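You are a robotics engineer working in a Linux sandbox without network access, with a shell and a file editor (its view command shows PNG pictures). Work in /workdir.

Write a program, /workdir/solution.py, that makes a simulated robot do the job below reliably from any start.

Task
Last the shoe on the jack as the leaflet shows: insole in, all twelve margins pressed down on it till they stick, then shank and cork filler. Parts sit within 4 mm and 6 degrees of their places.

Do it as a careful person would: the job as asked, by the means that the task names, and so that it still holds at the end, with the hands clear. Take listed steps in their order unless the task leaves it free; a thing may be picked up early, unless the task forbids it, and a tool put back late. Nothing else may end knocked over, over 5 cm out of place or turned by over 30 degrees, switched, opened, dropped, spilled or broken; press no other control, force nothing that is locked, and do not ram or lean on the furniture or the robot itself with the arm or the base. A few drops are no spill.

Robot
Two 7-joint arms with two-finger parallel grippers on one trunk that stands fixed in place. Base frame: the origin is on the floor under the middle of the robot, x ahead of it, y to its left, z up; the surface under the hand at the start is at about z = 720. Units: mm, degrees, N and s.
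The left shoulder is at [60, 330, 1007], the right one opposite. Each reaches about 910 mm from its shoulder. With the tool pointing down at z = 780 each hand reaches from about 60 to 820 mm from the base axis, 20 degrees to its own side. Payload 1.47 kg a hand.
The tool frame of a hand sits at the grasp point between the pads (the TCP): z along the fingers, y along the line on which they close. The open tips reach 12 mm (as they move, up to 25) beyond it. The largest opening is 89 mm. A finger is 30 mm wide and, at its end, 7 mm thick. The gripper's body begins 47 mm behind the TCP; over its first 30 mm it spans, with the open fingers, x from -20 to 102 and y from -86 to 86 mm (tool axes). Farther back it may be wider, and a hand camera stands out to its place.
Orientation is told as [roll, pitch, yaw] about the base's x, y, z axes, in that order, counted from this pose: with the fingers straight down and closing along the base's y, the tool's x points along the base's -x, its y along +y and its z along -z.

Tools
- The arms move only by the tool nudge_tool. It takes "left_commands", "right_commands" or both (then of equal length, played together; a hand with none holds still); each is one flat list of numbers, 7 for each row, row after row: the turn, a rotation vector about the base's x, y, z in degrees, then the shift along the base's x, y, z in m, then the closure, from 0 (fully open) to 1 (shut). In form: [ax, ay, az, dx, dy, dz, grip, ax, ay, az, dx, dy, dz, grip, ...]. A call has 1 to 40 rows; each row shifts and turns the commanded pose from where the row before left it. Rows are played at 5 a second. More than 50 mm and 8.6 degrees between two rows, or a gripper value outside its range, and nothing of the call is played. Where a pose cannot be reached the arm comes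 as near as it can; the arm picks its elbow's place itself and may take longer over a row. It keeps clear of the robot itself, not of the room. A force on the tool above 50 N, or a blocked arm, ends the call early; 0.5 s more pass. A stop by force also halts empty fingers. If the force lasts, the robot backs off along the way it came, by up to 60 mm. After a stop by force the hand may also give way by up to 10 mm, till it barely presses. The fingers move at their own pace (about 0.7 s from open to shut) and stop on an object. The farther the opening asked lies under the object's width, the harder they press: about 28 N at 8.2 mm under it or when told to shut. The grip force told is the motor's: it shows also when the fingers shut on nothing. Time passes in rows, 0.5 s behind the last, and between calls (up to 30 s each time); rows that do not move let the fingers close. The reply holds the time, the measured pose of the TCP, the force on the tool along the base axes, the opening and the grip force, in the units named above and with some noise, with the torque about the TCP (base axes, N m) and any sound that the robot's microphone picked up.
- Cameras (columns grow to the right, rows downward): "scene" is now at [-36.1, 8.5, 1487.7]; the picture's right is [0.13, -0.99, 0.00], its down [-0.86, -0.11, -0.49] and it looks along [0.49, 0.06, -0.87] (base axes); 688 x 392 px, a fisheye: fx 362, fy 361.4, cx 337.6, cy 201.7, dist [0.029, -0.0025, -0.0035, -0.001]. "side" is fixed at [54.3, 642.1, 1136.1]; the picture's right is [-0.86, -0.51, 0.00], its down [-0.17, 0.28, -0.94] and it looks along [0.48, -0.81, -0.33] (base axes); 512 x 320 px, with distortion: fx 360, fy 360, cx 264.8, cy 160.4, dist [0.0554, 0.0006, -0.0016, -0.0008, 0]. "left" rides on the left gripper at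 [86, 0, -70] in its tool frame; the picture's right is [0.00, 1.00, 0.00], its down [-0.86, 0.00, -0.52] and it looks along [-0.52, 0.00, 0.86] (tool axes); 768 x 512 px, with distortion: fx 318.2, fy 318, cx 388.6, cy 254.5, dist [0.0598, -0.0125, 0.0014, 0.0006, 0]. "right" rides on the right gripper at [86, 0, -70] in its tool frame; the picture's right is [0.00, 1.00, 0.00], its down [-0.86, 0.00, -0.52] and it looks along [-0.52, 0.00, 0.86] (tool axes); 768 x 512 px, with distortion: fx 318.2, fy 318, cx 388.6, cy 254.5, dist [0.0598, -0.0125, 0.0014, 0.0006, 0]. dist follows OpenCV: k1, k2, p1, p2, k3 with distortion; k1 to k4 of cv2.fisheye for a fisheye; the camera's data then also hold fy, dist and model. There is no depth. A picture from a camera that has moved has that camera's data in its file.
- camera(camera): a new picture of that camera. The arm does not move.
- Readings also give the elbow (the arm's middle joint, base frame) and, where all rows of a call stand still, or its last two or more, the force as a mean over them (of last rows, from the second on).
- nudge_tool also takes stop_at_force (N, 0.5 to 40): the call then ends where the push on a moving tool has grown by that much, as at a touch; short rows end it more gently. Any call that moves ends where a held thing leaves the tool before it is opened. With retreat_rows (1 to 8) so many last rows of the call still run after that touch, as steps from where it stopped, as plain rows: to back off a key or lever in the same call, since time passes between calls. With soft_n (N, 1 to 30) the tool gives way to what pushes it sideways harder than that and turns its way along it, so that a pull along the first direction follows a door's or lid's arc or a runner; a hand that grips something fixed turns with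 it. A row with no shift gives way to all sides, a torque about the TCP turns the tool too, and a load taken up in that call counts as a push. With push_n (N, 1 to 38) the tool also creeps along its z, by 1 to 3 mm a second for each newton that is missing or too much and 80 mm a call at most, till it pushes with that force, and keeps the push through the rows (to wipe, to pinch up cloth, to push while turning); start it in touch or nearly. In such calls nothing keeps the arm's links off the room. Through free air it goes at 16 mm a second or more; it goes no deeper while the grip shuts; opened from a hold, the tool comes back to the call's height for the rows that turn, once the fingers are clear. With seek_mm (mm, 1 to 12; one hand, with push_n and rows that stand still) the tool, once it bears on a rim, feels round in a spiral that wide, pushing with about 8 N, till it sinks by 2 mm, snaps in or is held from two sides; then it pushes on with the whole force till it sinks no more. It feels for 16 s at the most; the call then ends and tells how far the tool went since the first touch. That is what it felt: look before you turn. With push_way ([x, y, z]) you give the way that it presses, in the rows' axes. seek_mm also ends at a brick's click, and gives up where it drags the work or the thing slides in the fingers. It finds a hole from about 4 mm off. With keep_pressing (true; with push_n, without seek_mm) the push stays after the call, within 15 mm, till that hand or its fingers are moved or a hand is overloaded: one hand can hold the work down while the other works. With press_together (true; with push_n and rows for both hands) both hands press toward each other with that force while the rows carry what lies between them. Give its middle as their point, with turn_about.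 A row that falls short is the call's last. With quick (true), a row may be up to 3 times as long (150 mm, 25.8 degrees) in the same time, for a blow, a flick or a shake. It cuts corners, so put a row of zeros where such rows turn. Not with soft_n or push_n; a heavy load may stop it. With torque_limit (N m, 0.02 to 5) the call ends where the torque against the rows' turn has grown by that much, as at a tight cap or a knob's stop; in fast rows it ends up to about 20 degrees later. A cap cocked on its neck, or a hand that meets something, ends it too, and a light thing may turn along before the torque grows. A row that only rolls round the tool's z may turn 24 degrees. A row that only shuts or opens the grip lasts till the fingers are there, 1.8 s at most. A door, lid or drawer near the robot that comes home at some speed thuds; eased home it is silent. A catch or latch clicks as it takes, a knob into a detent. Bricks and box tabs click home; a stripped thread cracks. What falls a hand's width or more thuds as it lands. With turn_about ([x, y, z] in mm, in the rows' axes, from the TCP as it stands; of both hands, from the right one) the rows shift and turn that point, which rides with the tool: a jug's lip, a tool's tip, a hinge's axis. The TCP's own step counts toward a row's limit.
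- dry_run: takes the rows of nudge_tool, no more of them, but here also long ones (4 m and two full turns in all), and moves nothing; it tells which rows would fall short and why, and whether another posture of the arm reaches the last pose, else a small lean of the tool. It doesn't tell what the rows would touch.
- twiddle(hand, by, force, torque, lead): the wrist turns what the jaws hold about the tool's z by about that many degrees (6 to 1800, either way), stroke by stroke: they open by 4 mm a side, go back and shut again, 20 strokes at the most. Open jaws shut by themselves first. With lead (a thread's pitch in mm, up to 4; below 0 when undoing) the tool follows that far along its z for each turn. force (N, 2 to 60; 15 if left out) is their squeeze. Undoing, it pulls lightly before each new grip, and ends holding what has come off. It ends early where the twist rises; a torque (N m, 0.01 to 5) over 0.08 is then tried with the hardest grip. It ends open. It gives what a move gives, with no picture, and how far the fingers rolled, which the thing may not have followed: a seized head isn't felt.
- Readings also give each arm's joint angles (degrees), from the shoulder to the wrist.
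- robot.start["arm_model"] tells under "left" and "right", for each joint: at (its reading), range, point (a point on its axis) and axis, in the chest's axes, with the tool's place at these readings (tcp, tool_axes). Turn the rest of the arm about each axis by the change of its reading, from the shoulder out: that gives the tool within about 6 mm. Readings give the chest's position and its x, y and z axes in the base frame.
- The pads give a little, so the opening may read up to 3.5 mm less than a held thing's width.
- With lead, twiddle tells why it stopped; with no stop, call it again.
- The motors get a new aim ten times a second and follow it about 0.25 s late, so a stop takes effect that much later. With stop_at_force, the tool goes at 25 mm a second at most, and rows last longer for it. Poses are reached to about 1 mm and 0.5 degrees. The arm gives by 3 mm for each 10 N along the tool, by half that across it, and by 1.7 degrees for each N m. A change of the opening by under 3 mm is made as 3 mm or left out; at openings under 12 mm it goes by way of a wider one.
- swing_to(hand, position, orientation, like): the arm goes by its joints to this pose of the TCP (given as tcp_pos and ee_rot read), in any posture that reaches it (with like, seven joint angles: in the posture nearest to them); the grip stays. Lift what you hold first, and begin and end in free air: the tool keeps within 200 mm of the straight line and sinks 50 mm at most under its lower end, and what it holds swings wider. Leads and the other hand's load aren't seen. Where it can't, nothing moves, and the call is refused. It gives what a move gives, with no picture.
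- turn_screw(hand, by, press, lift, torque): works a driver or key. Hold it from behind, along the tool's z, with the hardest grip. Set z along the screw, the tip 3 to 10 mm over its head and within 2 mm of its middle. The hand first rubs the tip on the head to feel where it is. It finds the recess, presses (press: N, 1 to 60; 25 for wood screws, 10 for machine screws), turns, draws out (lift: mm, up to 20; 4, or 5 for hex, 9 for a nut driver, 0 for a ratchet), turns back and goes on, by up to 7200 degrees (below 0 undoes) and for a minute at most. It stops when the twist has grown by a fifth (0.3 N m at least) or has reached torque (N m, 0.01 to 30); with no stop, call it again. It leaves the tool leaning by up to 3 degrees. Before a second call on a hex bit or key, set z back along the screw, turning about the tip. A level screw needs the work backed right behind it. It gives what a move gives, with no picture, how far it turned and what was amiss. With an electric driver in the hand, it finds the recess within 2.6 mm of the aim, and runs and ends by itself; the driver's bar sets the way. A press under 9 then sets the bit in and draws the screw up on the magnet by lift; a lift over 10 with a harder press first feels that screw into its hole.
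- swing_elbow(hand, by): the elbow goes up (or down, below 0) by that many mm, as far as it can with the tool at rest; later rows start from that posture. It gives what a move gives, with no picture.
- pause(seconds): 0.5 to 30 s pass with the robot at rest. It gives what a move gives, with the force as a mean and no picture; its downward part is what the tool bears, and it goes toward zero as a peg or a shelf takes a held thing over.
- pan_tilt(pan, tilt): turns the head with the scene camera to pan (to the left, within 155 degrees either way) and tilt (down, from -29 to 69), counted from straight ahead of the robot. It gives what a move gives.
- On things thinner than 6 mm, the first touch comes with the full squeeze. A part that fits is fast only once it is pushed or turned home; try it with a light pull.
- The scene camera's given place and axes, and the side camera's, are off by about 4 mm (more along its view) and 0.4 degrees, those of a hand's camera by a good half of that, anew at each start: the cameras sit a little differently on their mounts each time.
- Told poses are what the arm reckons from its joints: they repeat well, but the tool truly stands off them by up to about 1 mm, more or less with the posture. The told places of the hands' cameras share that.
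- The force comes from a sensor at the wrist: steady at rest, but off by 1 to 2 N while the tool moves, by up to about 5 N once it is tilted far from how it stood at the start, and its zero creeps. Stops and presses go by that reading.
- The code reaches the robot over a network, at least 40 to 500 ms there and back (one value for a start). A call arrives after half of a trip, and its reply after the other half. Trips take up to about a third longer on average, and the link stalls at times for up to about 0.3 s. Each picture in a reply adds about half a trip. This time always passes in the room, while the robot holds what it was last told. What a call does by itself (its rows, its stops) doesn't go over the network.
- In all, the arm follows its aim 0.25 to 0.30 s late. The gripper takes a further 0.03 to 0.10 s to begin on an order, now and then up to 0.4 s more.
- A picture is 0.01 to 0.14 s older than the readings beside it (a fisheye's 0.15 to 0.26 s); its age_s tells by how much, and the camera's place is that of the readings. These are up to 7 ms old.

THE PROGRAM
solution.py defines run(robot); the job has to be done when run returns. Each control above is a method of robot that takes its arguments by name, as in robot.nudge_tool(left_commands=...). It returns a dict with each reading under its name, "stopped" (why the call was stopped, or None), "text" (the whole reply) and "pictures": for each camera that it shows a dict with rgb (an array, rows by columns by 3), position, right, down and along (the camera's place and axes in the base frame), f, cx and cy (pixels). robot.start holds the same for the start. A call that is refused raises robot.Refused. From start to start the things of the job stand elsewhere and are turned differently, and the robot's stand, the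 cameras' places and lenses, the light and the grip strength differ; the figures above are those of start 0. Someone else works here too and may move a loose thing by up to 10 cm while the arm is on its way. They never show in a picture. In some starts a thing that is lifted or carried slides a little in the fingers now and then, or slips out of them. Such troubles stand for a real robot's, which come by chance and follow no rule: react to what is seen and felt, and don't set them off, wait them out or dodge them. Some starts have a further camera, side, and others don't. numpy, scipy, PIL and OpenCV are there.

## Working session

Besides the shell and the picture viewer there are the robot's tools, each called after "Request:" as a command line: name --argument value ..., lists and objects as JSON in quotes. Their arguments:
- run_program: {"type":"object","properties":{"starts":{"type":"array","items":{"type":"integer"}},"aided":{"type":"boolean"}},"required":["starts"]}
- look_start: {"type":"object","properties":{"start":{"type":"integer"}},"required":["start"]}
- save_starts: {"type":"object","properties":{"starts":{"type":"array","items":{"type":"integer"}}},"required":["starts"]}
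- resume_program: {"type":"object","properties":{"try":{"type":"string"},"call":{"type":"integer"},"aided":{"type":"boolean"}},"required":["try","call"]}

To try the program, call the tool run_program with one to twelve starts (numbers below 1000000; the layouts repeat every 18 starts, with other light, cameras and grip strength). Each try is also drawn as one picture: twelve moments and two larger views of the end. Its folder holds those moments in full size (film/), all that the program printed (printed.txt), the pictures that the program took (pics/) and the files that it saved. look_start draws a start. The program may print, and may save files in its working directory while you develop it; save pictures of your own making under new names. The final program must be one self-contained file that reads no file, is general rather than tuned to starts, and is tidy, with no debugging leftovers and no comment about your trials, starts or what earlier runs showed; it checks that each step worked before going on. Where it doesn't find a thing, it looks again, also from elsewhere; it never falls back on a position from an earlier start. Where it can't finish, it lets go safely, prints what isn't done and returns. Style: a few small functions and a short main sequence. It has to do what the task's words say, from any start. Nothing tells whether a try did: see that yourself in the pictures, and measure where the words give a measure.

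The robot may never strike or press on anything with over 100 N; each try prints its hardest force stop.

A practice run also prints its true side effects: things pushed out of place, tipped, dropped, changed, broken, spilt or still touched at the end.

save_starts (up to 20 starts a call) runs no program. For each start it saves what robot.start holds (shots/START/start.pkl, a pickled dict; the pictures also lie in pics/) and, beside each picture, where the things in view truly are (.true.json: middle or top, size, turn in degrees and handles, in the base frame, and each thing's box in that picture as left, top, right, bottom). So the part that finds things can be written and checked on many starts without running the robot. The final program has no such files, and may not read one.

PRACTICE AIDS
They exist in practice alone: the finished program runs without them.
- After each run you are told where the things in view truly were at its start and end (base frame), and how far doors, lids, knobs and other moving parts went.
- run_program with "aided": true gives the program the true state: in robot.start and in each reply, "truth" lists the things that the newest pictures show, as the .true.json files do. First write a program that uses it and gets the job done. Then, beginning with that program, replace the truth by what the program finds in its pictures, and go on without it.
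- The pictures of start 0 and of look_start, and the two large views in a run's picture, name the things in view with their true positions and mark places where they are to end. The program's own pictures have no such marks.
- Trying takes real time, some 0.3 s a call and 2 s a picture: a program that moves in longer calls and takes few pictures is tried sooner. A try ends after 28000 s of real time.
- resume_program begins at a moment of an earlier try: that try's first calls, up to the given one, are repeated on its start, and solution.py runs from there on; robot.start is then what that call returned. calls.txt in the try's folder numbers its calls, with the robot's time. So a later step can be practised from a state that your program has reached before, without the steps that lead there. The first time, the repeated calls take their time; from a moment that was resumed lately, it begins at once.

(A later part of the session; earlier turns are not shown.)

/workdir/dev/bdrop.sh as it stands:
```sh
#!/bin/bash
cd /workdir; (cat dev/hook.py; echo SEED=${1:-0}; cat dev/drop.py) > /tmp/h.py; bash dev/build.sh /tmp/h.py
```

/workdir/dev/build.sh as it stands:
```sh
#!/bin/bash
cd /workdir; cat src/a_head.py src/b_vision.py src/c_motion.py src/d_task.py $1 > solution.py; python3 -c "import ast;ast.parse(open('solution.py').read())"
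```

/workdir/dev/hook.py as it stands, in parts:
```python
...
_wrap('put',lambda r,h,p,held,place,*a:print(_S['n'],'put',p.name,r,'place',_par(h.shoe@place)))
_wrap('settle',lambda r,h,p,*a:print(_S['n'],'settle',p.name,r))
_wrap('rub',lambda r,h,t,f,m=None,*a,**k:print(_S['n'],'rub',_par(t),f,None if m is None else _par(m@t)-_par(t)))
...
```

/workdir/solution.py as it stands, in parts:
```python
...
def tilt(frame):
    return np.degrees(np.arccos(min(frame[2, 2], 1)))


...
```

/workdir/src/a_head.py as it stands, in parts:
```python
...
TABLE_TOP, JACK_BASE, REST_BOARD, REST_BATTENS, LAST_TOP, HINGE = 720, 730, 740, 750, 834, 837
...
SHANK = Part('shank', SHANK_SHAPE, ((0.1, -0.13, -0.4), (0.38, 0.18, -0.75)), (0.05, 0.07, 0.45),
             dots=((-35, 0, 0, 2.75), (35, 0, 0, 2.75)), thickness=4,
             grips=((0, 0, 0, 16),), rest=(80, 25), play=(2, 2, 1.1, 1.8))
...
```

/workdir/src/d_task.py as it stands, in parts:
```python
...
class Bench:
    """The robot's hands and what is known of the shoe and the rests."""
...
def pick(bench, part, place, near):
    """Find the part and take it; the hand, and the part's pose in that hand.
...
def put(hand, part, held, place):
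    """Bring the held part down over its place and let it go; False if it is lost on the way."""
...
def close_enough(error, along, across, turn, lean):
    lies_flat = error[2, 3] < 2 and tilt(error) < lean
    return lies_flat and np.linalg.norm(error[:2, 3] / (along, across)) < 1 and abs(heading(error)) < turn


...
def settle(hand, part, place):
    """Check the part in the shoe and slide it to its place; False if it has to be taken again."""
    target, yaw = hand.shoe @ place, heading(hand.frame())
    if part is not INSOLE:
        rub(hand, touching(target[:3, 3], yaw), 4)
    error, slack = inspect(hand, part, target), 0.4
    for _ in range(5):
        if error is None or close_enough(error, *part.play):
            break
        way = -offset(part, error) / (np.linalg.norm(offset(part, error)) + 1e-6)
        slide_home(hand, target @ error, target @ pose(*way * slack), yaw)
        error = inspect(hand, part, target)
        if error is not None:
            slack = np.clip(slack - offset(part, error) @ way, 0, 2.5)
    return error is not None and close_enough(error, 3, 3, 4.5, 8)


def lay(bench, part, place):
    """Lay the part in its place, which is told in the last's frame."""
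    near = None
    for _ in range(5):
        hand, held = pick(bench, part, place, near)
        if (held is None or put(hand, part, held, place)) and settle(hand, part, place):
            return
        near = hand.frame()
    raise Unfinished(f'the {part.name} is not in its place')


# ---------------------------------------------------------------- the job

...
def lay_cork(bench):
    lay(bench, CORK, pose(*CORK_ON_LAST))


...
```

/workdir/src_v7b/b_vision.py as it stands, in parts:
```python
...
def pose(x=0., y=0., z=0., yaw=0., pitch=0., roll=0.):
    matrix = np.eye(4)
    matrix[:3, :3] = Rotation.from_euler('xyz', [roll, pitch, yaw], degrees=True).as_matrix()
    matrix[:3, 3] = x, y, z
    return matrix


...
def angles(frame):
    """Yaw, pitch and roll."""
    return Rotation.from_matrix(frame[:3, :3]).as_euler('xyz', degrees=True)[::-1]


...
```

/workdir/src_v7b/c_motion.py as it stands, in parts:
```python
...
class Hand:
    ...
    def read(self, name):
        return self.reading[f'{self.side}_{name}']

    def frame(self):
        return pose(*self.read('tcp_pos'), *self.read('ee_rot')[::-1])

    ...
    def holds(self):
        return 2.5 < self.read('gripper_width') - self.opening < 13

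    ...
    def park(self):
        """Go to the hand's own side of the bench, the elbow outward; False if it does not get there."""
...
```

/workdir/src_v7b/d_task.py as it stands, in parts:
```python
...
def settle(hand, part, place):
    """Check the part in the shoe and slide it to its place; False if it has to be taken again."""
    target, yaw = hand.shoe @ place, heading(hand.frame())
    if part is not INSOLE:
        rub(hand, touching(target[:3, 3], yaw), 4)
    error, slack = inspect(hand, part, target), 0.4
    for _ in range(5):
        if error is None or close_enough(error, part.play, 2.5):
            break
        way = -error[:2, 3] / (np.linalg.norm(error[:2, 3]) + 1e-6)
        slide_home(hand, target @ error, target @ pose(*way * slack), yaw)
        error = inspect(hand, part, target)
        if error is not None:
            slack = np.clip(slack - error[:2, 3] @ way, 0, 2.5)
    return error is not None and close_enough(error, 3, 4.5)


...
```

View /tmp/a.png

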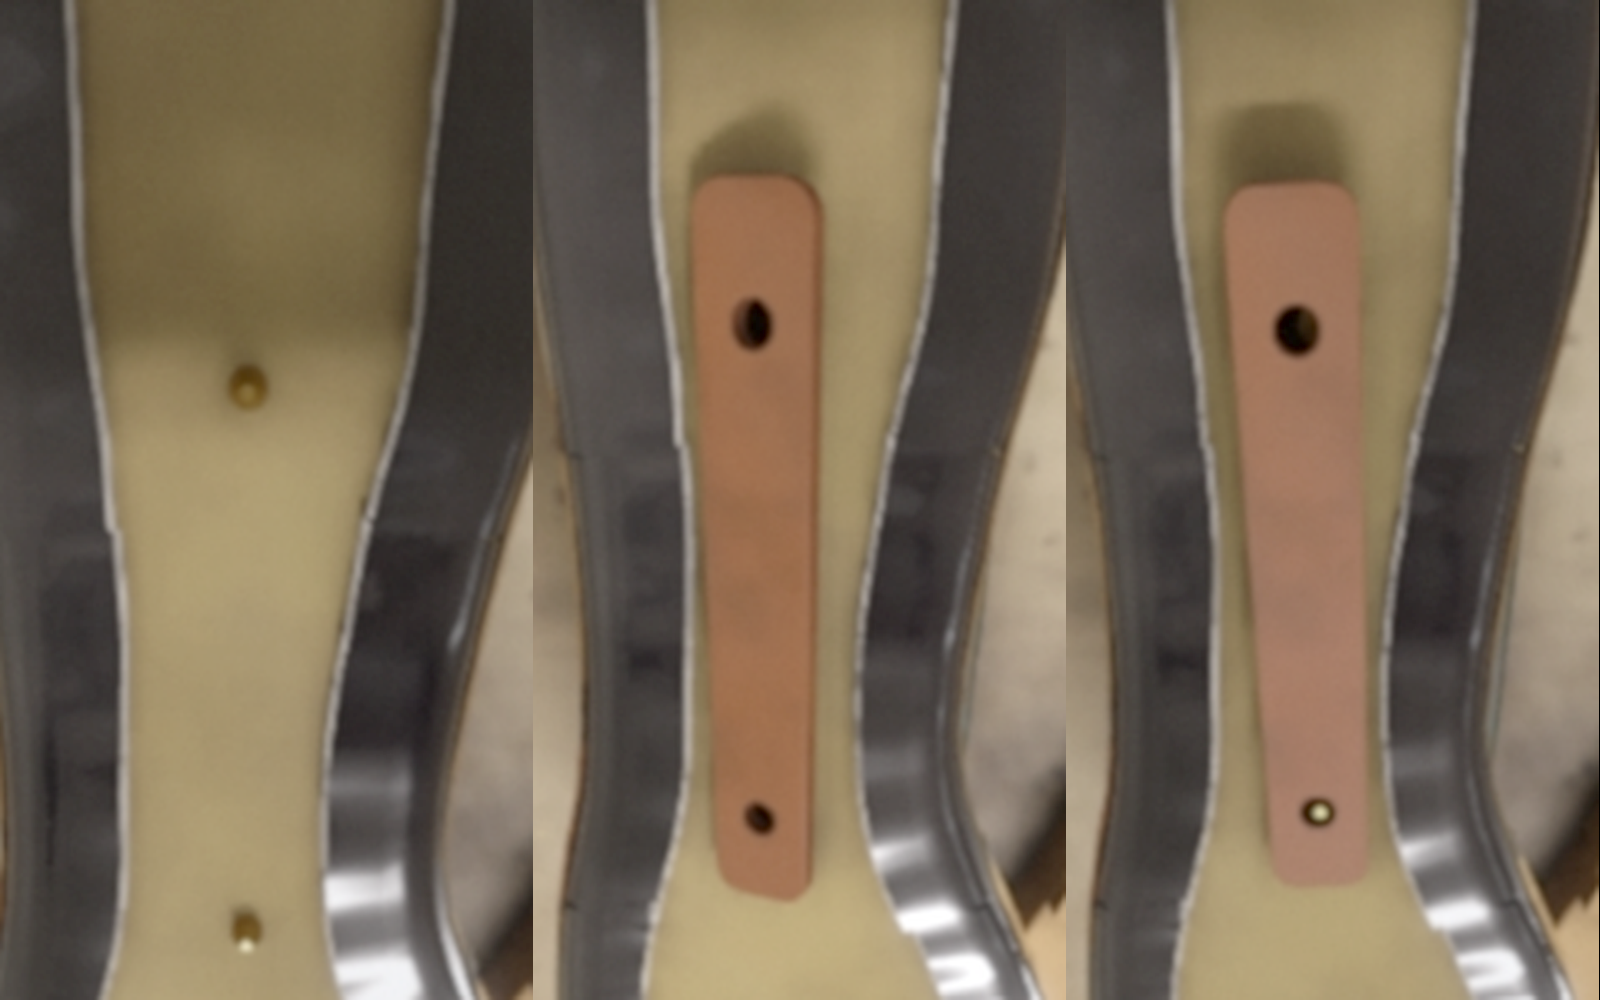

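View /tmp/b.png

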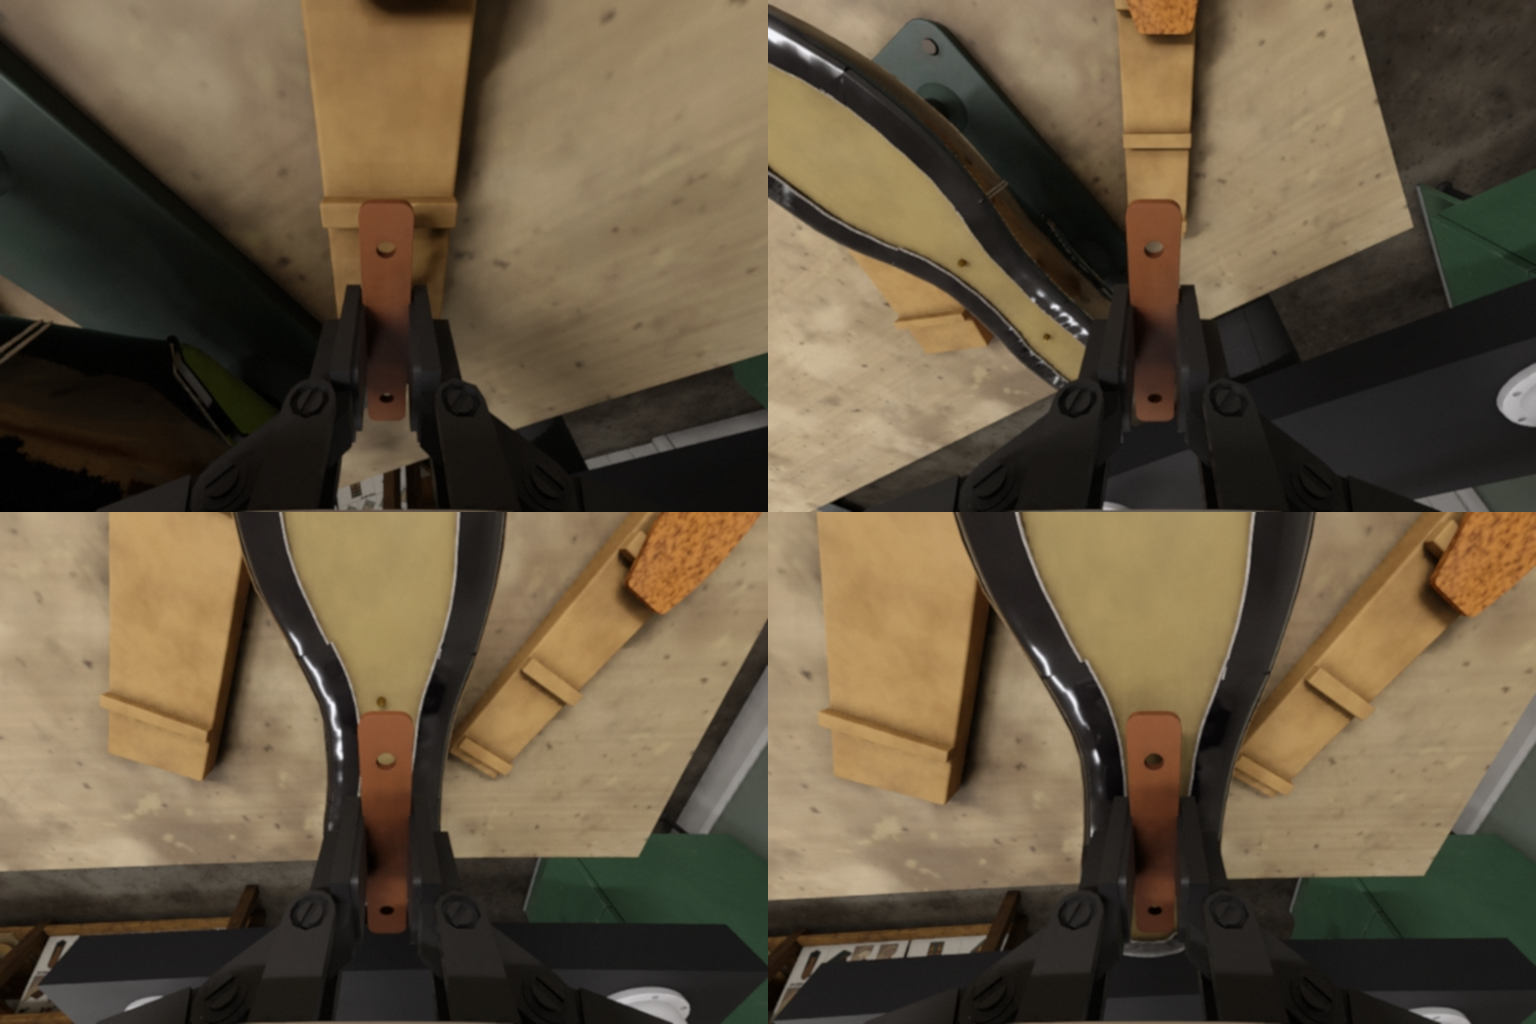

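```bash
cd /workdir; cat > dev/t_res.py <<'E'

np.set_printoptions(precision=2,suppress=True,linewidth=200)
def _par(M): return None if M is None else np.r_[M[:3,3],angles(M)]
_ins=inspect
def inspect(hand,part,target):
    r=_ins(hand,part,target);print('inspect',_par(r));return r
_rub=rub
def rub(hand,touch,force,motion=None,step=3):
    print('rub',_par(touch),force,None if motion is None else _par(motion@touch)-_par(touch));_rub(hand,touch,force,motion,step)
_take=take
def take(hand,part,found,*a):
    r=_take(hand,part,found,*a);print('take',_par(found),a,_par(r),hand.read('gripper_width'));return r
_rd=reach_down
def reach_down(hand,t,w):
    r=_rd(hand,t,w);print('down',_par(t),_par(hand.frame()),r);return r
def run(robot):
    b=Bench(robot);h=b.right
    h.mount=pose(0.86,1.071,1.248,-0.044,-0.046,-0.136);h.table_colour=np.array([0.1223,0.2134,5.0592])
    b.shoe=h.shoe=pose(562.66,25.44,834,-0.1);b.shoe_top=HINGE+4
    place=pose(-38.28,-2.0,7.4,-0.36)
    hand,held=pick(b,SHANK,place,h.frame())
    print(held is None or put(hand,SHANK,held,place))
    print(settle(h,SHANK,place))
    h.park()
E
bash dev/build.sh dev/t_res.py
```

```text
(no output)
```

Request:
resume_program --try "054_start80019" --call 193

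```text
start 80019: the program ran to its end; ended at 376 s after 36 calls; force stops 0; side effects: none; picture: runs/057_start80019/film.png
truly, at the start (base frame, mm): riveted insole board middle [591.0, 155.0, 754.0], turned -25.0 degrees; wooden shank middle [511.0, -79.0, 752.0], turned -33.0 degrees; cork filler middle [635.0, -160.0, 752.0], turned -33.0 degrees; jack shoe outer heel corner margin middle [434.0, -5.0, 847.0], turned to 102.0 degrees (shut 0.0, open 102.0); jack shoe outer quarter margin middle [478.0, -11.0, 846.0], turned to 102.0 degrees (shut 0.0, open 102.0); jack shoe outer waist margin middle [543.0, -15.0, 847.0], turned to 102.0 degrees (shut 0.0, open 102.0); jack shoe heel back margin middle [416.0, 25.0, 847.0], turned to 102.0 degrees (shut 0.0, open 102.0); jack shoe inner heel corner margin middle [434.0, 56.0, 847.0], turned to 102.0 degrees (shut 0.0, open 102.0); jack shoe inner quarter margin middle [479.0, 60.0, 847.0], turned to 102.0 degrees (shut 0.0, open 102.0); jack shoe outer ball margin middle [614.0, -24.0, 848.0], turned to 102.0 degrees (shut 0.0, open 102.0); jack shoe inner waist margin middle [543.0, 58.0, 848.0], turned to 102.0 degrees (shut 0.0, open 102.0); filler rest middle [579.0, -123.0, 735.0], turned -33.0 degrees; jack shoe outer toe margin middle [675.0, -8.0, 847.0], turned to 102.0 degrees (shut 0.0, open 102.0); jack shoe inner ball margin middle [612.0, 72.0, 849.0], turned to 102.0 degrees (shut 0.0, open 102.0); jack shoe inner toe margin middle [675.0, 64.0, 847.0], turned to 102.0 degrees (shut 0.0, open 102.0); jack shoe toe tip margin middle [708.0, 28.0, 846.0], turned to 102.0 degrees (shut 0.0, open 102.0)
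truly, at the end (base frame, mm): riveted insole board middle [562.0, 25.0, 838.0], turned -1.0 degrees; wooden shank middle [525.0, 23.0, 839.0], turned -1.0 degrees; cork filler middle [635.0, -160.0, 752.0], turned -33.0 degrees; jack shoe inner heel corner margin middle [441.0, 43.0, 839.0], turned to 0.5 degrees (shut 0.0, open 102.0); jack shoe inner quarter margin middle [478.0, 46.0, 839.0], turned to 0.5 degrees (shut 0.0, open 102.0); jack shoe heel back margin middle [430.0, 25.0, 839.0], turned to 0.5 degrees (shut 0.0, open 102.0); jack shoe outer heel corner margin middle [441.0, 7.0, 839.0], turned to 0.5 degrees (shut 0.0, open 102.0); jack shoe inner waist margin middle [544.0, 43.0, 839.0], turned to 0.5 degrees (shut 0.0, open 102.0); jack shoe outer quarter margin middle [479.0, 2.0, 839.0], turned to 0.5 degrees (shut 0.0, open 102.0)
truly, parts that move: jack shoe outer heel corner margin turns from 0 (shut) to 102 (open) degrees: 102 at the start, 0.5 to 102 on the way, 0.5 at the end; jack shoe outer quarter margin turns from 0 (shut) to 102 (open) degrees: 102 at the start, 0.5 to 102 on the way, 0.5 at the end; jack shoe outer waist margin turns from 0 (shut) to 102 (open) degrees: 102 at the start, 0.2 to 102 on the way, 0.5 at the end; jack shoe heel back margin turns from 0 (shut) to 102 (open) degrees: 102 at the start, 0.5 to 102 on the way, 0.5 at the end; jack shoe inner heel corner margin turns from 0 (shut) to 102 (open) degrees: 102 at the start, 0.5 to 102 on the way, 0.5 at the end; jack shoe inner quarter margin turns from 0 (shut) to 102 (open) degrees: 102 at the start, 0.5 to 102 on the way, 0.5 at the end; jack shoe outer ball margin turns from 0 (shut) to 102 (open) degrees: 102 at the start, 0.5 to 102 on the way, 0.5 at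 the end; jack shoe inner waist margin turns from 0 (shut) to 102 (open) degrees: 102 at the start, 0.1 to 102 on the way, 0.5 at the end
down [524.96  22.47 855.92   0.89   0.     0.  ] [525.6  22.5 864.9   0.9   0.3   0.1] True
take [524.9   22.86 843.68   1.17   3.11  -4.51] ((0, 0, 0, 16), 0) [ -0.98   0.71 -21.48   0.2    2.48  -1.86] 16.0
True
rub [524.38  23.51 866.4   -0.8    0.     0.  ] 4 None
inspect [ 0.9   0.01 -0.65 -0.27  0.37 -0.53]
True
```

```bash
cd /workdir; python3 - <<'E'
import glob,re,collections
C=collections.defaultdict(list)
for f in sorted(glob.glob('runs/0[3-5]*/**/log.txt',recursive=True)):
    run=f.split('/')[1]; n=int(run.split('start')[1])
    part=None
    for l in open(f):
        m=re.match(r'\d+ recognise (\w+)',l)
        if m: part=m[1]
        m=re.match(r'\d+ plan (\w+) (\S+) (\d+) shift (.*?) at (.*?) clear (\S+)',l)
        if m and part!='insole' and (m[3]=='180' or m[4]!='None' or n%18==9): C[(n%18,part)].append((run[:3],m[3],m[4],m[6]))
        if m and part=='insole' and m[3]=='180': C[(n%18,part)].append((run[:3],m[3],m[4],m[6]))
for k in sorted(C): print(k,C[k][-6:])
E
```

```text
(0, 'cork') [('034', '0', '[  0. -10.]', '-0.8'), ('034', '0', '[-5. -5.]', '3.4'), ('040', '0', '[-10. -10.]', '-1.6'), ('042', '0', '[ -5. -10.]', '-1.2')]
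(1, 'cork') [('037', '0', '[-55.  -5.]', '-25.2'), ('037', '0', '[-45. -30.]', '-30.6'), ('037', '0', '[-20. -10.]', '-4.3'), ('037', '0', '[-10.  -5.]', '2.5'), ('045', '0', '[-50. -15.]', '-15.2'), ('045', '0', '[-25. -10.]', '-1.5')]
(1, 'insole') [('030', '180', '[-55. -20.]', '-27.0'), ('037', '180', '[-55.  -5.]', '-28.0'), ('037', '180', '[-50. -10.]', '-17.7')]
(2, 'cork') [('034', '0', '[  0. -15.]', '-3.1'), ('040', '0', '[ -0. -15.]', '-4.0'), ('042', '0', '[ -0. -15.]', '-4.3'), ('043', '0', '[ -0. -15.]', '-2.9')]
(3, 'cork') [('030', '0', '[ 50. -30.]', '-32.8'), ('030', '0', '[ 10. -15.]', '-5.4'), ('030', '0', '[ 20. -20.]', '-15.2'), ('030', '0', '[  0. -10.]', '2.0')]
(3, 'shank') [('030', '0', '[55. -0.]', '-11.2'), ('030', '0', '[55. -0.]', '-11.4'), ('030', '0', '[55. -0.]', '-9.3'), ('030', '0', '[55. -5.]', '-18.4'), ('030', '0', '[ 30. -30.]', '-19.6'), ('030', '180', '[10. -5.]', '3.3')]
(5, 'shank') [('036', '0', '[-5. -5.]', '3.6'), ('040', '0', '[-15. -25.]', '-18.6'), ('042', '0', '[-10. -25.]', '-16.2'), ('046', '0', '[-10. -25.]', '-16.8'), ('046', '0', '[-5. -5.]', '2.8'), ('046', '0', '[-5. -5.]', '4.0')]
(6, 'cork') [('047', '0', '[-60.  -0.]', '-6.5'), ('047', '0', '[-60.  -0.]', '-14.7'), ('047', '0', '[-60.  -0.]', '-16.3'), ('047', '0', '[-60.  -0.]', '-10.3'), ('047', '0', '[-55. -15.]', '-10.8'), ('047', '0', '[-20. -15.]', '-4.3')]
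(6, 'shank') [('047', '0', '[ -0. -30.]', '-19.5'), ('047', '0', '[ -0. -15.]', '-3.1')]
(7, 'cork') [('042', '0', '[-15. -25.]', '-17.6'), ('042', '0', '[-5. -5.]', '3.5'), ('044', '0', '[  0. -25.]', '-15.2'), ('051', '0', '[  0. -25.]', '-13.4'), ('052', '0', '[ -0. -25.]', '-14.6'), ('052', '0', '[ -5. -25.]', '-16.0')]
(7, 'insole') [('049', '180', 'None', '55.2')]
(7, 'shank') [('044', '0', '[  0. -25.]', '-15.6')]
(9, 'cork') [('047', '0', 'None', '108.2'), ('047', '0', '[ -0. -55.]', '-41.5'), ('047', '0', '[ -0. -20.]', '-8.6'), ('047', '0', '[ -0. -10.]', '3.0'), ('047', '0', 'None', '10.6'), ('052', '0', 'None', '71.7')]
(9, 'shank') [('047', '0', '[ 50. -30.]', '-13.5'), ('047', '0', '[ 45. -30.]', '-12.6'), ('047', '0', '[ 50. -30.]', '-20.8'), ('047', '0', '[ 30. -20.]', '-8.9'), ('047', '0', 'None', '6.5'), ('052', '0', 'None', '4.3')]
(11, 'cork') [('047', '0', '[  0. -55.]', '-42.6'), ('047', '0', '[  0. -15.]', '-3.8')]
(11, 'shank') [('046', '0', '[ 35. -45.]', '-28.5'), ('046', '0', '[ 35. -45.]', '-28.5'), ('046', '0', '[ 35. -45.]', '-28.6'), ('047', '0', '[  0. -10.]', '1.5'), ('047', '0', '[ 25. -45.]', '-25.0'), ('047', '0', '[  5. -15.]', '-4.5')]
(12, 'cork') [('040', '0', '[  0. -15.]', '-4.4'), ('041', '0', '[  0. -15.]', '-3.8'), ('044', '0', '[  0. -15.]', '-4.9'), ('052', '0', '[  0. -15.]', '-2.0'), ('052', '0', '[  0. -10.]', '-0.2'), ('052', '0', '[  0. -10.]', '3.1')]
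(12, 'shank') [('037', '0', '[-55. -15.]', '-13.3'), ('037', '0', '[-15.  -5.]', '5.2'), ('037', '0', '[-10. -10.]', '9.8'), ('037', '0', '[-10.  10.]', '18.7')]
(15, 'cork') [('030', '0', '[ 50. -25.]', '-35.6'), ('030', '0', '[ 30. -25.]', '-22.3'), ('030', '0', '[ 15. -10.]', '-5.4')]
(17, 'cork') [('030', '0', '[ 25. -25.]', '-19.3'), ('030', '0', '[ 15. -20.]', '-14.2'), ('030', '0', '[ 15. -15.]', '-9.3'), ('030', '0', '[ 10. -10.]', '-2.7'), ('030', '0', '[ -0. -10.]', '1.4'), ('030', '0', '[ 5. -5.]', '3.2')]
```

```bash
cd /workdir; cp src_v7b/*.py src/; bash dev/build.sh; md5sum solution.py; python3 - <<'E'
p='src/d_task.py';s=open(p).read()
s=s.replace('''    """Check the part in the shoe and slide it to its place; False if it has to be taken again."""''','''    """Check the part in the shoe and slide it to its place; its pose counted from there, or None."""''')
s=s.replace('''    return error is not None and close_enough(error, 3, 4.5)
''','''    return error if error is not None and close_enough(error, 3, 4.5) else None
''')
s=s.replace('''    near = None
    for _ in range(5):
        hand, held = pick(bench, part, place, near)
        if (held is None or put(hand, part, held, place)) and settle(hand, part, place):
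            return
        near = hand.frame()
''','''    near = None
    for attempt in range(5):
        hand, held = pick(bench, part, place, near)
        error = settle(hand, part, place) if held is None or put(hand, part, held, place) else None
        if error is not None:
            rides_on_a_rivet = part is SHANK and tilt(error) > 1.8
            if not rides_on_a_rivet or attempt > 1:
                return
        near = hand.frame()
''')
open(p,'w').write(s)
p='dev/hook.py';s=open(p).read()
s=s.replace("'settle',p.name,r))","'settle',p.name,None if r is None else _par(r)))")
open(p,'w').write(s)
E
diff src_v7b/d_task.py src/d_task.py; bash dev/build.sh dev/hook.py
```

```text
c3b2265043c8189343944480bab18439  solution.py
420c420
<     """Check the part in the shoe and slide it to its place; False if it has to be taken again."""
---
>     """Check the part in the shoe and slide it to its place; its pose counted from there, or None."""
433c433
<     return error is not None and close_enough(error, 3, 4.5)
---
>     return error if error is not None and close_enough(error, 3, 4.5) else None
439c439
<     for _ in range(5):
---
>     for attempt in range(5):
441,442c441,445
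<         if (held is None or put(hand, part, held, place)) and settle(hand, part, place):
<             return
---
>         error = settle(hand, part, place) if held is None or put(hand, part, held, place) else None
>         if error is not None:
>             rides_on_a_rivet = part is SHANK and tilt(error) > 1.8
>             if not rides_on_a_rivet or attempt > 1:
>                 return
```

Request:
run_program --starts '[80019,90009,90027,90045]'

```text
start 80019: the program ran to its end; ended at 362 s after 225 calls; force stops 0; side effects: none; picture: runs/058_start80019/film.png
truly, at the start (base frame, mm): riveted insole board middle [591.0, 155.0, 754.0], turned -25.0 degrees; wooden shank middle [511.0, -79.0, 752.0], turned -33.0 degrees; cork filler middle [635.0, -160.0, 752.0], turned -33.0 degrees; jack shoe outer heel corner margin middle [434.0, -5.0, 847.0], turned to 102.0 degrees (shut 0.0, open 102.0); jack shoe outer quarter margin middle [478.0, -11.0, 846.0], turned to 102.0 degrees (shut 0.0, open 102.0); jack shoe outer waist margin middle [543.0, -15.0, 847.0], turned to 102.0 degrees (shut 0.0, open 102.0); jack shoe heel back margin middle [416.0, 25.0, 847.0], turned to 102.0 degrees (shut 0.0, open 102.0); jack shoe inner heel corner margin middle [434.0, 56.0, 847.0], turned to 102.0 degrees (shut 0.0, open 102.0); jack shoe inner quarter margin middle [479.0, 60.0, 847.0], turned to 102.0 degrees (shut 0.0, open 102.0); jack shoe outer ball margin middle [614.0, -24.0, 848.0], turned to 102.0 degrees (shut 0.0, open 102.0); jack shoe inner waist margin middle [543.0, 58.0, 848.0], turned to 102.0 degrees (shut 0.0, open 102.0); filler rest middle [579.0, -123.0, 735.0], turned -33.0 degrees; jack shoe outer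 toe margin middle [675.0, -8.0, 847.0], turned to 102.0 degrees (shut 0.0, open 102.0); jack shoe inner ball margin middle [612.0, 72.0, 849.0], turned to 102.0 degrees (shut 0.0, open 102.0); jack shoe inner toe margin middle [675.0, 64.0, 847.0], turned to 102.0 degrees (shut 0.0, open 102.0); jack shoe toe tip margin middle [708.0, 28.0, 846.0], turned to 102.0 degrees (shut 0.0, open 102.0)
truly, at the end (base frame, mm): riveted insole board middle [562.0, 24.0, 838.0], turned 0.0 degrees; wooden shank middle [525.0, 21.0, 839.0], turned 0.0 degrees; cork filler middle [635.0, 25.0, 839.0], turned 0.0 degrees; jack shoe inner heel corner margin middle [441.0, 43.0, 839.0], turned to 0.5 degrees (shut 0.0, open 102.0); jack shoe inner quarter margin middle [478.0, 46.0, 839.0], turned to 0.5 degrees (shut 0.0, open 102.0); jack shoe heel back margin middle [430.0, 25.0, 839.0], turned to 0.6 degrees (shut 0.0, open 102.0); jack shoe outer heel corner margin middle [441.0, 7.0, 839.0], turned to 0.5 degrees (shut 0.0, open 102.0); jack shoe inner waist margin middle [544.0, 43.0, 839.0], turned to 0.5 degrees (shut 0.0, open 102.0); jack shoe outer quarter margin middle [479.0, 2.0, 839.0], turned to 0.5 degrees (shut 0.0, open 102.0)
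truly, parts that move: jack shoe outer heel corner margin turns from 0 (shut) to 102 (open) degrees: 102 at the start, -0 to 102 on the way, 0.5 at the end; jack shoe outer quarter margin turns from 0 (shut) to 102 (open) degrees: 102 at the start, -0 to 102 on the way, 0.5 at the end; jack shoe outer waist margin turns from 0 (shut) to 102 (open) degrees: 102 at the start, -0 to 108.2 on the way, 0.5 at the end; jack shoe heel back margin turns from 0 (shut) to 102 (open) degrees: 102 at the start, -0 to 102 on the way, 0.6 at the end; jack shoe inner heel corner margin turns from 0 (shut) to 102 (open) degrees: 102 at the start, -0 to 102 on the way, 0.5 at the end; jack shoe inner quarter margin turns from 0 (shut) to 102 (open) degrees: 102 at the start, -0 to 102 on the way, 0.5 at the end; jack shoe outer ball margin turns from 0 (shut) to 102 (open) degrees: 102 at the start, -0 to 102 on the way, 0.5 at the end; jack shoe inner waist margin turns from 0 (shut) to 102 (open) degrees: 102 at the start, -0 to 110.9 on the way, 0.5 at the end
[] j4 42.1 j7 175.6

start 90009: the program ran to its end; ended at 414 s after 225 calls; force stops 0; side effects: none; picture: runs/058_start90009/film.png
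truly, at the start (base frame, mm): riveted insole board middle [591.0, 155.0, 754.0], turned -25.0 degrees; wooden shank middle [511.0, -79.0, 752.0], turned -33.0 degrees; cork filler middle [635.0, -160.0, 752.0], turned -33.0 degrees; jack shoe outer heel corner margin middle [434.0, -5.0, 847.0], turned to 102.0 degrees (shut 0.0, open 102.0); jack shoe outer quarter margin middle [478.0, -11.0, 846.0], turned to 102.0 degrees (shut 0.0, open 102.0); jack shoe outer waist margin middle [543.0, -15.0, 847.0], turned to 102.0 degrees (shut 0.0, open 102.0); jack shoe heel back margin middle [416.0, 25.0, 847.0], turned to 102.0 degrees (shut 0.0, open 102.0); jack shoe inner heel corner margin middle [434.0, 56.0, 847.0], turned to 102.0 degrees (shut 0.0, open 102.0); jack shoe inner quarter margin middle [479.0, 60.0, 847.0], turned to 102.0 degrees (shut 0.0, open 102.0); jack shoe outer ball margin middle [614.0, -24.0, 848.0], turned to 102.0 degrees (shut 0.0, open 102.0); jack shoe inner waist margin middle [543.0, 58.0, 848.0], turned to 102.0 degrees (shut 0.0, open 102.0); filler rest middle [579.0, -123.0, 735.0], turned -33.0 degrees; jack shoe outer toe margin middle [675.0, -8.0, 847.0], turned to 102.0 degrees (shut 0.0, open 102.0); jack shoe inner ball margin middle [612.0, 72.0, 849.0], turned to 102.0 degrees (shut 0.0, open 102.0); jack shoe inner toe margin middle [675.0, 64.0, 847.0], turned to 102.0 degrees (shut 0.0, open 102.0); jack shoe toe tip margin middle [708.0, 28.0, 846.0], turned to 102.0 degrees (shut 0.0, open 102.0)
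truly, at the end (base frame, mm): riveted insole board middle [563.0, 26.0, 838.0], turned 0.0 degrees; wooden shank middle [526.0, 23.0, 839.0], turned 0.0 degrees; cork filler middle [634.0, 24.0, 839.0], turned 0.0 degrees; jack shoe inner heel corner margin middle [441.0, 43.0, 839.0], turned to 0.6 degrees (shut 0.0, open 102.0); jack shoe inner quarter margin middle [478.0, 46.0, 839.0], turned to 0.6 degrees (shut 0.0, open 102.0); jack shoe heel back margin middle [430.0, 25.0, 839.0], turned to 0.5 degrees (shut 0.0, open 102.0); jack shoe outer heel corner margin middle [441.0, 7.0, 839.0], turned to 0.5 degrees (shut 0.0, open 102.0); jack shoe inner waist margin middle [544.0, 43.0, 839.0], turned to 0.5 degrees (shut 0.0, open 102.0); jack shoe outer quarter margin middle [479.0, 2.0, 839.0], turned to 0.5 degrees (shut 0.0, open 102.0)
truly, parts that move: jack shoe outer heel corner margin turns from 0 (shut) to 102 (open) degrees: 102 at the start, -0 to 102 on the way, 0.5 at the end; jack shoe outer quarter margin turns from 0 (shut) to 102 (open) degrees: 102 at the start, -0 to 102 on the way, 0.5 at the end; jack shoe outer waist margin turns from 0 (shut) to 102 (open) degrees: 102 at the start, -0 to 113.6 on the way, 0.5 at the end; jack shoe heel back margin turns from 0 (shut) to 102 (open) degrees: 102 at the start, -0 to 102 on the way, 0.5 at the end; jack shoe inner heel corner margin turns from 0 (shut) to 102 (open) degrees: 102 at the start, -0 to 102 on the way, 0.6 at the end; jack shoe inner quarter margin turns from 0 (shut) to 102 (open) degrees: 102 at the start, -0 to 102 on the way, 0.6 at the end; jack shoe outer ball margin turns from 0 (shut) to 102 (open) degrees: 102 at the start, -0 to 102 on the way, 0.5 at the end; jack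 shoe inner waist margin turns from 0 (shut) to 102 (open) degrees: 102 at the start, -0 to 116.5 on the way, 0.5 at the end
[] j4 42.6 j7 176.1

start 90027: the program ran to its end; ended at 403 s after 232 calls; force stops 0; side effects: none; picture: runs/058_start90027/film.png
truly, at the start (base frame, mm): riveted insole board middle [591.0, 155.0, 754.0], turned -25.0 degrees; wooden shank middle [511.0, -79.0, 752.0], turned -33.0 degrees; cork filler middle [635.0, -160.0, 752.0], turned -33.0 degrees; jack shoe outer heel corner margin middle [434.0, -5.0, 847.0], turned to 102.0 degrees (shut 0.0, open 102.0); jack shoe outer quarter margin middle [478.0, -11.0, 846.0], turned to 102.0 degrees (shut 0.0, open 102.0); jack shoe inner heel corner margin middle [434.0, 56.0, 847.0], turned to 102.0 degrees (shut 0.0, open 102.0); jack shoe inner quarter margin middle [479.0, 60.0, 847.0], turned to 102.0 degrees (shut 0.0, open 102.0); jack shoe outer waist margin middle [543.0, -15.0, 847.0], turned to 102.0 degrees (shut 0.0, open 102.0); jack shoe heel back margin middle [416.0, 25.0, 847.0], turned to 102.0 degrees (shut 0.0, open 102.0); jack shoe inner waist margin middle [543.0, 58.0, 848.0], turned to 102.0 degrees (shut 0.0, open 102.0); jack shoe outer ball margin middle [614.0, -24.0, 848.0], turned to 102.0 degrees (shut 0.0, open 102.0); jack shoe inner ball margin middle [612.0, 72.0, 849.0], turned to 102.0 degrees (shut 0.0, open 102.0); filler rest middle [579.0, -123.0, 735.0], turned -33.0 degrees; jack shoe outer toe margin middle [675.0, -8.0, 847.0], turned to 102.0 degrees (shut 0.0, open 102.0); jack shoe inner toe margin middle [675.0, 64.0, 847.0], turned to 102.0 degrees (shut 0.0, open 102.0); insole rest middle [591.0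, 156.0, 735.0], turned -25.0 degrees
truly, at the end (base frame, mm): riveted insole board middle [563.0, 25.0, 838.0], turned -1.0 degrees; wooden shank middle [526.0, 22.0, 839.0], turned -1.0 degrees; cork filler middle [634.0, 25.0, 839.0], turned 0.0 degrees; jack shoe inner heel corner margin middle [441.0, 43.0, 839.0], turned to 0.5 degrees (shut 0.0, open 102.0); jack shoe inner quarter margin middle [478.0, 46.0, 839.0], turned to 0.5 degrees (shut 0.0, open 102.0); jack shoe heel back margin middle [430.0, 25.0, 839.0], turned to 0.5 degrees (shut 0.0, open 102.0); jack shoe outer heel corner margin middle [441.0, 7.0, 839.0], turned to 0.5 degrees (shut 0.0, open 102.0); jack shoe inner waist margin middle [544.0, 43.0, 839.0], turned to 0.6 degrees (shut 0.0, open 102.0); jack shoe outer quarter margin middle [479.0, 2.0, 839.0], turned to 0.6 degrees (shut 0.0, open 102.0)
truly, parts that move: jack shoe outer heel corner margin turns from 0 (shut) to 102 (open) degrees: 102 at the start, -0 to 102 on the way, 0.5 at the end; jack shoe outer quarter margin turns from 0 (shut) to 102 (open) degrees: 102 at the start, -0 to 102 on the way, 0.6 at the end; jack shoe inner heel corner margin turns from 0 (shut) to 102 (open) degrees: 102 at the start, -0 to 102 on the way, 0.5 at the end; jack shoe inner quarter margin turns from 0 (shut) to 102 (open) degrees: 102 at the start, -0 to 102 on the way, 0.5 at the end; jack shoe outer waist margin turns from 0 (shut) to 102 (open) degrees: 102 at the start, -0 to 105.8 on the way, 0.6 at the end; jack shoe heel back margin turns from 0 (shut) to 102 (open) degrees: 102 at the start, -0 to 102 on the way, 0.5 at the end; jack shoe inner waist margin turns from 0 (shut) to 102 (open) degrees: 102 at the start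, -0 to 107.6 on the way, 0.6 at the end; jack shoe outer ball margin turns from 0 (shut) to 102 (open) degrees: 102 at the start, -0 to 102 on the way, 0.5 at the end
[] j4 42.7 j7 175.6

start 90045: the program ran to its end; ended at 377 s after 241 calls; force stops 0; side effects: none; picture: runs/058_start90045/film.png
truly, at the start (base frame, mm): riveted insole board middle [591.0, 155.0, 754.0], turned -25.0 degrees; wooden shank middle [511.0, -79.0, 752.0], turned -33.0 degrees; cork filler middle [635.0, -160.0, 752.0], turned -33.0 degrees; jack shoe inner heel corner margin middle [434.0, 56.0, 847.0], turned to 102.0 degrees (shut 0.0, open 102.0); jack shoe inner quarter margin middle [479.0, 60.0, 847.0], turned to 102.0 degrees (shut 0.0, open 102.0); jack shoe heel back margin middle [416.0, 25.0, 847.0], turned to 102.0 degrees (shut 0.0, open 102.0); jack shoe inner waist margin middle [543.0, 58.0, 848.0], turned to 102.0 degrees (shut 0.0, open 102.0); jack shoe outer heel corner margin middle [434.0, -5.0, 847.0], turned to 102.0 degrees (shut 0.0, open 102.0); jack shoe outer quarter margin middle [478.0, -11.0, 846.0], turned to 102.0 degrees (shut 0.0, open 102.0); jack shoe inner ball margin middle [612.0, 72.0, 849.0], turned to 102.0 degrees (shut 0.0, open 102.0); jack shoe outer waist margin middle [543.0, -15.0, 847.0], turned to 102.0 degrees (shut 0.0, open 102.0); jack shoe inner toe margin middle [675.0, 64.0, 847.0], turned to 102.0 degrees (shut 0.0, open 102.0); jack shoe outer ball margin middle [614.0, -24.0, 848.0], turned to 102.0 degrees (shut 0.0, open 102.0); insole rest middle [591.0, 156.0, 735.0], turned -25.0 degrees; jack shoe outer toe margin middle [675.0, -8.0, 847.0], turned to 102.0 degrees (shut 0.0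, open 102.0); jack shoe toe tip margin middle [708.0, 28.0, 846.0], turned to 102.0 degrees (shut 0.0, open 102.0)
truly, at the end (base frame, mm): riveted insole board middle [563.0, 24.0, 838.0], turned 0.0 degrees; wooden shank middle [525.0, 21.0, 839.0], turned 0.0 degrees; cork filler middle [633.0, 25.0, 839.0], turned 0.0 degrees; jack shoe inner heel corner margin middle [441.0, 43.0, 839.0], turned to 0.5 degrees (shut 0.0, open 102.0); jack shoe inner quarter margin middle [478.0, 46.0, 839.0], turned to 0.6 degrees (shut 0.0, open 102.0); jack shoe heel back margin middle [430.0, 25.0, 839.0], turned to 0.5 degrees (shut 0.0, open 102.0); jack shoe outer heel corner margin middle [441.0, 7.0, 839.0], turned to 0.5 degrees (shut 0.0, open 102.0); jack shoe inner waist margin middle [544.0, 43.0, 839.0], turned to 0.5 degrees (shut 0.0, open 102.0); jack shoe outer quarter margin middle [479.0, 2.0, 839.0], turned to 0.5 degrees (shut 0.0, open 102.0)
truly, parts that move: jack shoe inner heel corner margin turns from 0 (shut) to 102 (open) degrees: 102 at the start, -0 to 102 on the way, 0.5 at the end; jack shoe inner quarter margin turns from 0 (shut) to 102 (open) degrees: 102 at the start, -0 to 102 on the way, 0.6 at the end; jack shoe heel back margin turns from 0 (shut) to 102 (open) degrees: 102 at the start, -0 to 102 on the way, 0.5 at the end; jack shoe inner waist margin turns from 0 (shut) to 102 (open) degrees: 102 at the start, -0 to 107.4 on the way, 0.5 at the end; jack shoe outer heel corner margin turns from 0 (shut) to 102 (open) degrees: 102 at the start, -0 to 102 on the way, 0.5 at the end; jack shoe outer quarter margin turns from 0 (shut) to 102 (open) degrees: 102 at the start, -0 to 102 on the way, 0.5 at the end; jack shoe inner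 ball margin turns from 0 (shut) to 102 (open) degrees: 102 at the start, -0 to 102 on the way, 0.5 at the end; jack shoe outer waist margin turns from 0 (shut) to 102 (open) degrees: 102 at the start, -0 to 109.6 on the way, 0.5 at the end
[] j4 41.6 j7 175.6
```

```bash
cd /workdir; for r in 80019 90009 90027 90045; do echo == $r; grep -E "plan|took|refit shank|settle|rivets|standing|END" $(find runs/058_start$r -name log.txt) | grep -vE "standing \[\]" | cut -c1-150; done
```

```text
== 80019
35 plan left -26 0 shift None at [ 28.  131.1 -24.7] clear 38.5 
46 took insole w 56.0 [ 26.7   5.3 -11.5   2.8   0.1   0.3]
57 settle insole [ 0.1 -0.3 -3.  -0.2 -0.5  1.3]
149 rivets [-0.7 -0.5  3.4  0.2  0.   0. ]
159 plan right 0 180 shift None at [ -50.7 -103.7  -33.1] clear 9.9 
162 refit shank [-0.3  0.6 -0.6  0.1 -0.1  3.3]
167 refit shank [0.1 0.9 0.2 0.4 0.1 1.2]
169 refit shank [ 0.2 -0.4  0.3 -0.1 -0.3  2.1]
169 took shank w 16.0 [   0.1   -0.4  -13.1 -179.9   -0.4    0.9]
172 refit shank [ 0.4  0.6  0.7 -0.  -0.2  0.1]
174 refit shank [ 0.2 -0.1 -0.7  0.1 -0.  -0.7]
185 refit shank [-0.  -0.4 -0.9 -0.   0.5 -0.4]
185 settle shank [-0.  -0.4 -0.9 -0.   0.5 -0.4]
195 plan right -7 0 shift None at [  73.  -184.   -32.5] clear 73.0 
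205 took cork filler w 47.1 [  7.2  -0.4 -12.4  -2.6  -1.4   0.1]
222 settle cork filler [ 0.6  0.3 -0.9 -0.1 -0.9  1.5]
== 90009
35 plan left -26 0 shift None at [ 28.9 131.  -24.5] clear 38.2 
45 took insole w 55.7 [ 25.6   5.1 -11.3   2.7  -0.1  -0.2]
56 settle insole [ 0.2  0.5 -3.5  0.  -0.8 -0.3]
148 rivets [-0.2  1.5  3.4  0.1  0.   0. ]
158 plan right 0 180 shift None at [ -50.8 -105.2  -33.2] clear 11.4 
161 refit shank [-0.6  1.8  0.3 -0.1  0.1  3.5]
167 refit shank [ 0.   1.5 -0.1 -0.6 -0.2  1.7]
169 refit shank [ 0.8  0.1  0.8 -0.1 -0.4  1.4]
169 took shank w 16.1 [ -1.9  -1.5 -12.4 179.7  -0.5  -0.6]
172 refit shank [-0.5  0.3 -0.6  0.1  0.   0.4]
174 refit shank [ 0.4 -0.3 -0.1 -0.   0.3  0.4]
185 refit shank [ 0.6 -0.7 -0.8 -0.3 -0.1 -0.1]
185 settle shank [ 0.6 -0.7 -0.8 -0.3 -0.1 -0.1]
195 plan right -7 0 shift None at [  72.3 -185.9  -33.1] clear 75.0 
205 took cork filler w 47.3 [  7.4  -0.4 -11.8  -2.7  -1.7   0.9]
222 settle cork filler [-0.9 -0.7 -1.2 -0.1 -0.5  0.9]
== 90027
35 plan left -26 0 shift None at [ 27.7 131.  -24.5] clear 38.5 
45 took insole w 55.6 [ 25.6   5.9 -11.5   3.   -0.1  -0.1]
56 settle insole [-0.1 -0.1 -3.3 -0.4 -0.5  1.2]
110 standing ['inner ball'] {}
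155 rivets [ 0.6  0.4  3.4 -0.6  0.   0. ]
165 plan right 0 180 shift None at [ -50.6 -103.7  -32.8] clear 9.8 
168 refit shank [ 1.3  2.1 -0.7 -0.1 -0.3  4.1]
174 refit shank [-0.1  1.   0.1  0.2  0.   1.7]
176 refit shank [ 0.3  0.3  0.2 -0.1 -0.1  1.2]
176 took shank w 15.9 [  0.3  -1.8 -13.5 179.8  -0.1  -0.8]
179 refit shank [ 0.1  0.   0.8  0.  -0.1  1. ]
181 refit shank [-0.2 -0.3 -0.8  0.1  0.1  0.9]
192 refit shank [ 0.3 -0.1 -0.7 -0.2 -0.1 -0.5]
192 settle shank [ 0.3 -0.1 -0.7 -0.2 -0.1 -0.5]
202 plan right -7 0 shift None at [  73.2 -183.6  -32.5] clear 72.6 
212 took cork filler w 47.2 [  7.9   0.1 -11.8  -2.7  -1.4   0.7]
229 settle cork filler [-0.4 -0.1 -0.8  0.2 -0.6  0.8]
== 90045
35 plan left -26 0 shift None at [ 27.  130.6 -24.4] clear 38.2 
45 took insole w 55.6 [ 25.3   5.5 -11.1   2.3  -0.2  -0.7]
56 settle insole [-0.7 -0.7 -2.9  0.  -1.   1.8]
110 standing ['inner waist'] {}
155 rivets [ 0.7 -0.7  3.4  0.1  0.   0. ]
165 plan right 0 0 shift None at [ -52.6 -103.6  -32.7] clear 4.4 
168 refit shank [ 0.3  0.  -0.   0.3  0.4  2.2]
174 refit shank [-0.1  0.3 -0.2  0.1 -0.2  1.5]
176 refit shank [-0.1  0.1  0.1  0.  -0.2  1. ]
176 took shank w 16.0 [  0.1  -0.2 -14.5   0.1  -0.5  -2.5]
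179 refit shank [-0.5  0.  -0.5  0.   0.4 -0.5]
181 refit shank [-0.2 -0.   1.1  0.1  0.2  0.6]
192 refit shank [ 0.   2.1 -1.7 -0.2  0.1 -0.6]
201 refit shank [-0.7 -0.3 -1.7 -0.1  0.  -0.6]
201 settle shank [-0.7 -0.3 -1.7 -0.1  0.  -0.6]
211 plan right -7 0 shift None at [  71.2 -183.5  -32.2] clear 71.9 
221 took cork filler w 47.2 [  7.1  -1.7 -13.   -2.8  -1.4   1.3]
238 settle cork filler [-1.2 -0.6 -2.2  0.1 -0.5  1.4]
```

```bash
cd /workdir; python3 - <<'E'
s=open('dev/t_res.py').read()
s=s[:s.index("    hand,held=pick(")]+'''    global pick
    real=pick;first=[1]
    def pick(*a):
        return (h,None) if first and first.pop() else real(*a)
    lay(b,SHANK,place)
    lay_cork(b)
    h.park()
'''
open('dev/t_res.py','w').write(s)
E
bash dev/build.sh dev/t_res.py
```

```text
(no output)
```

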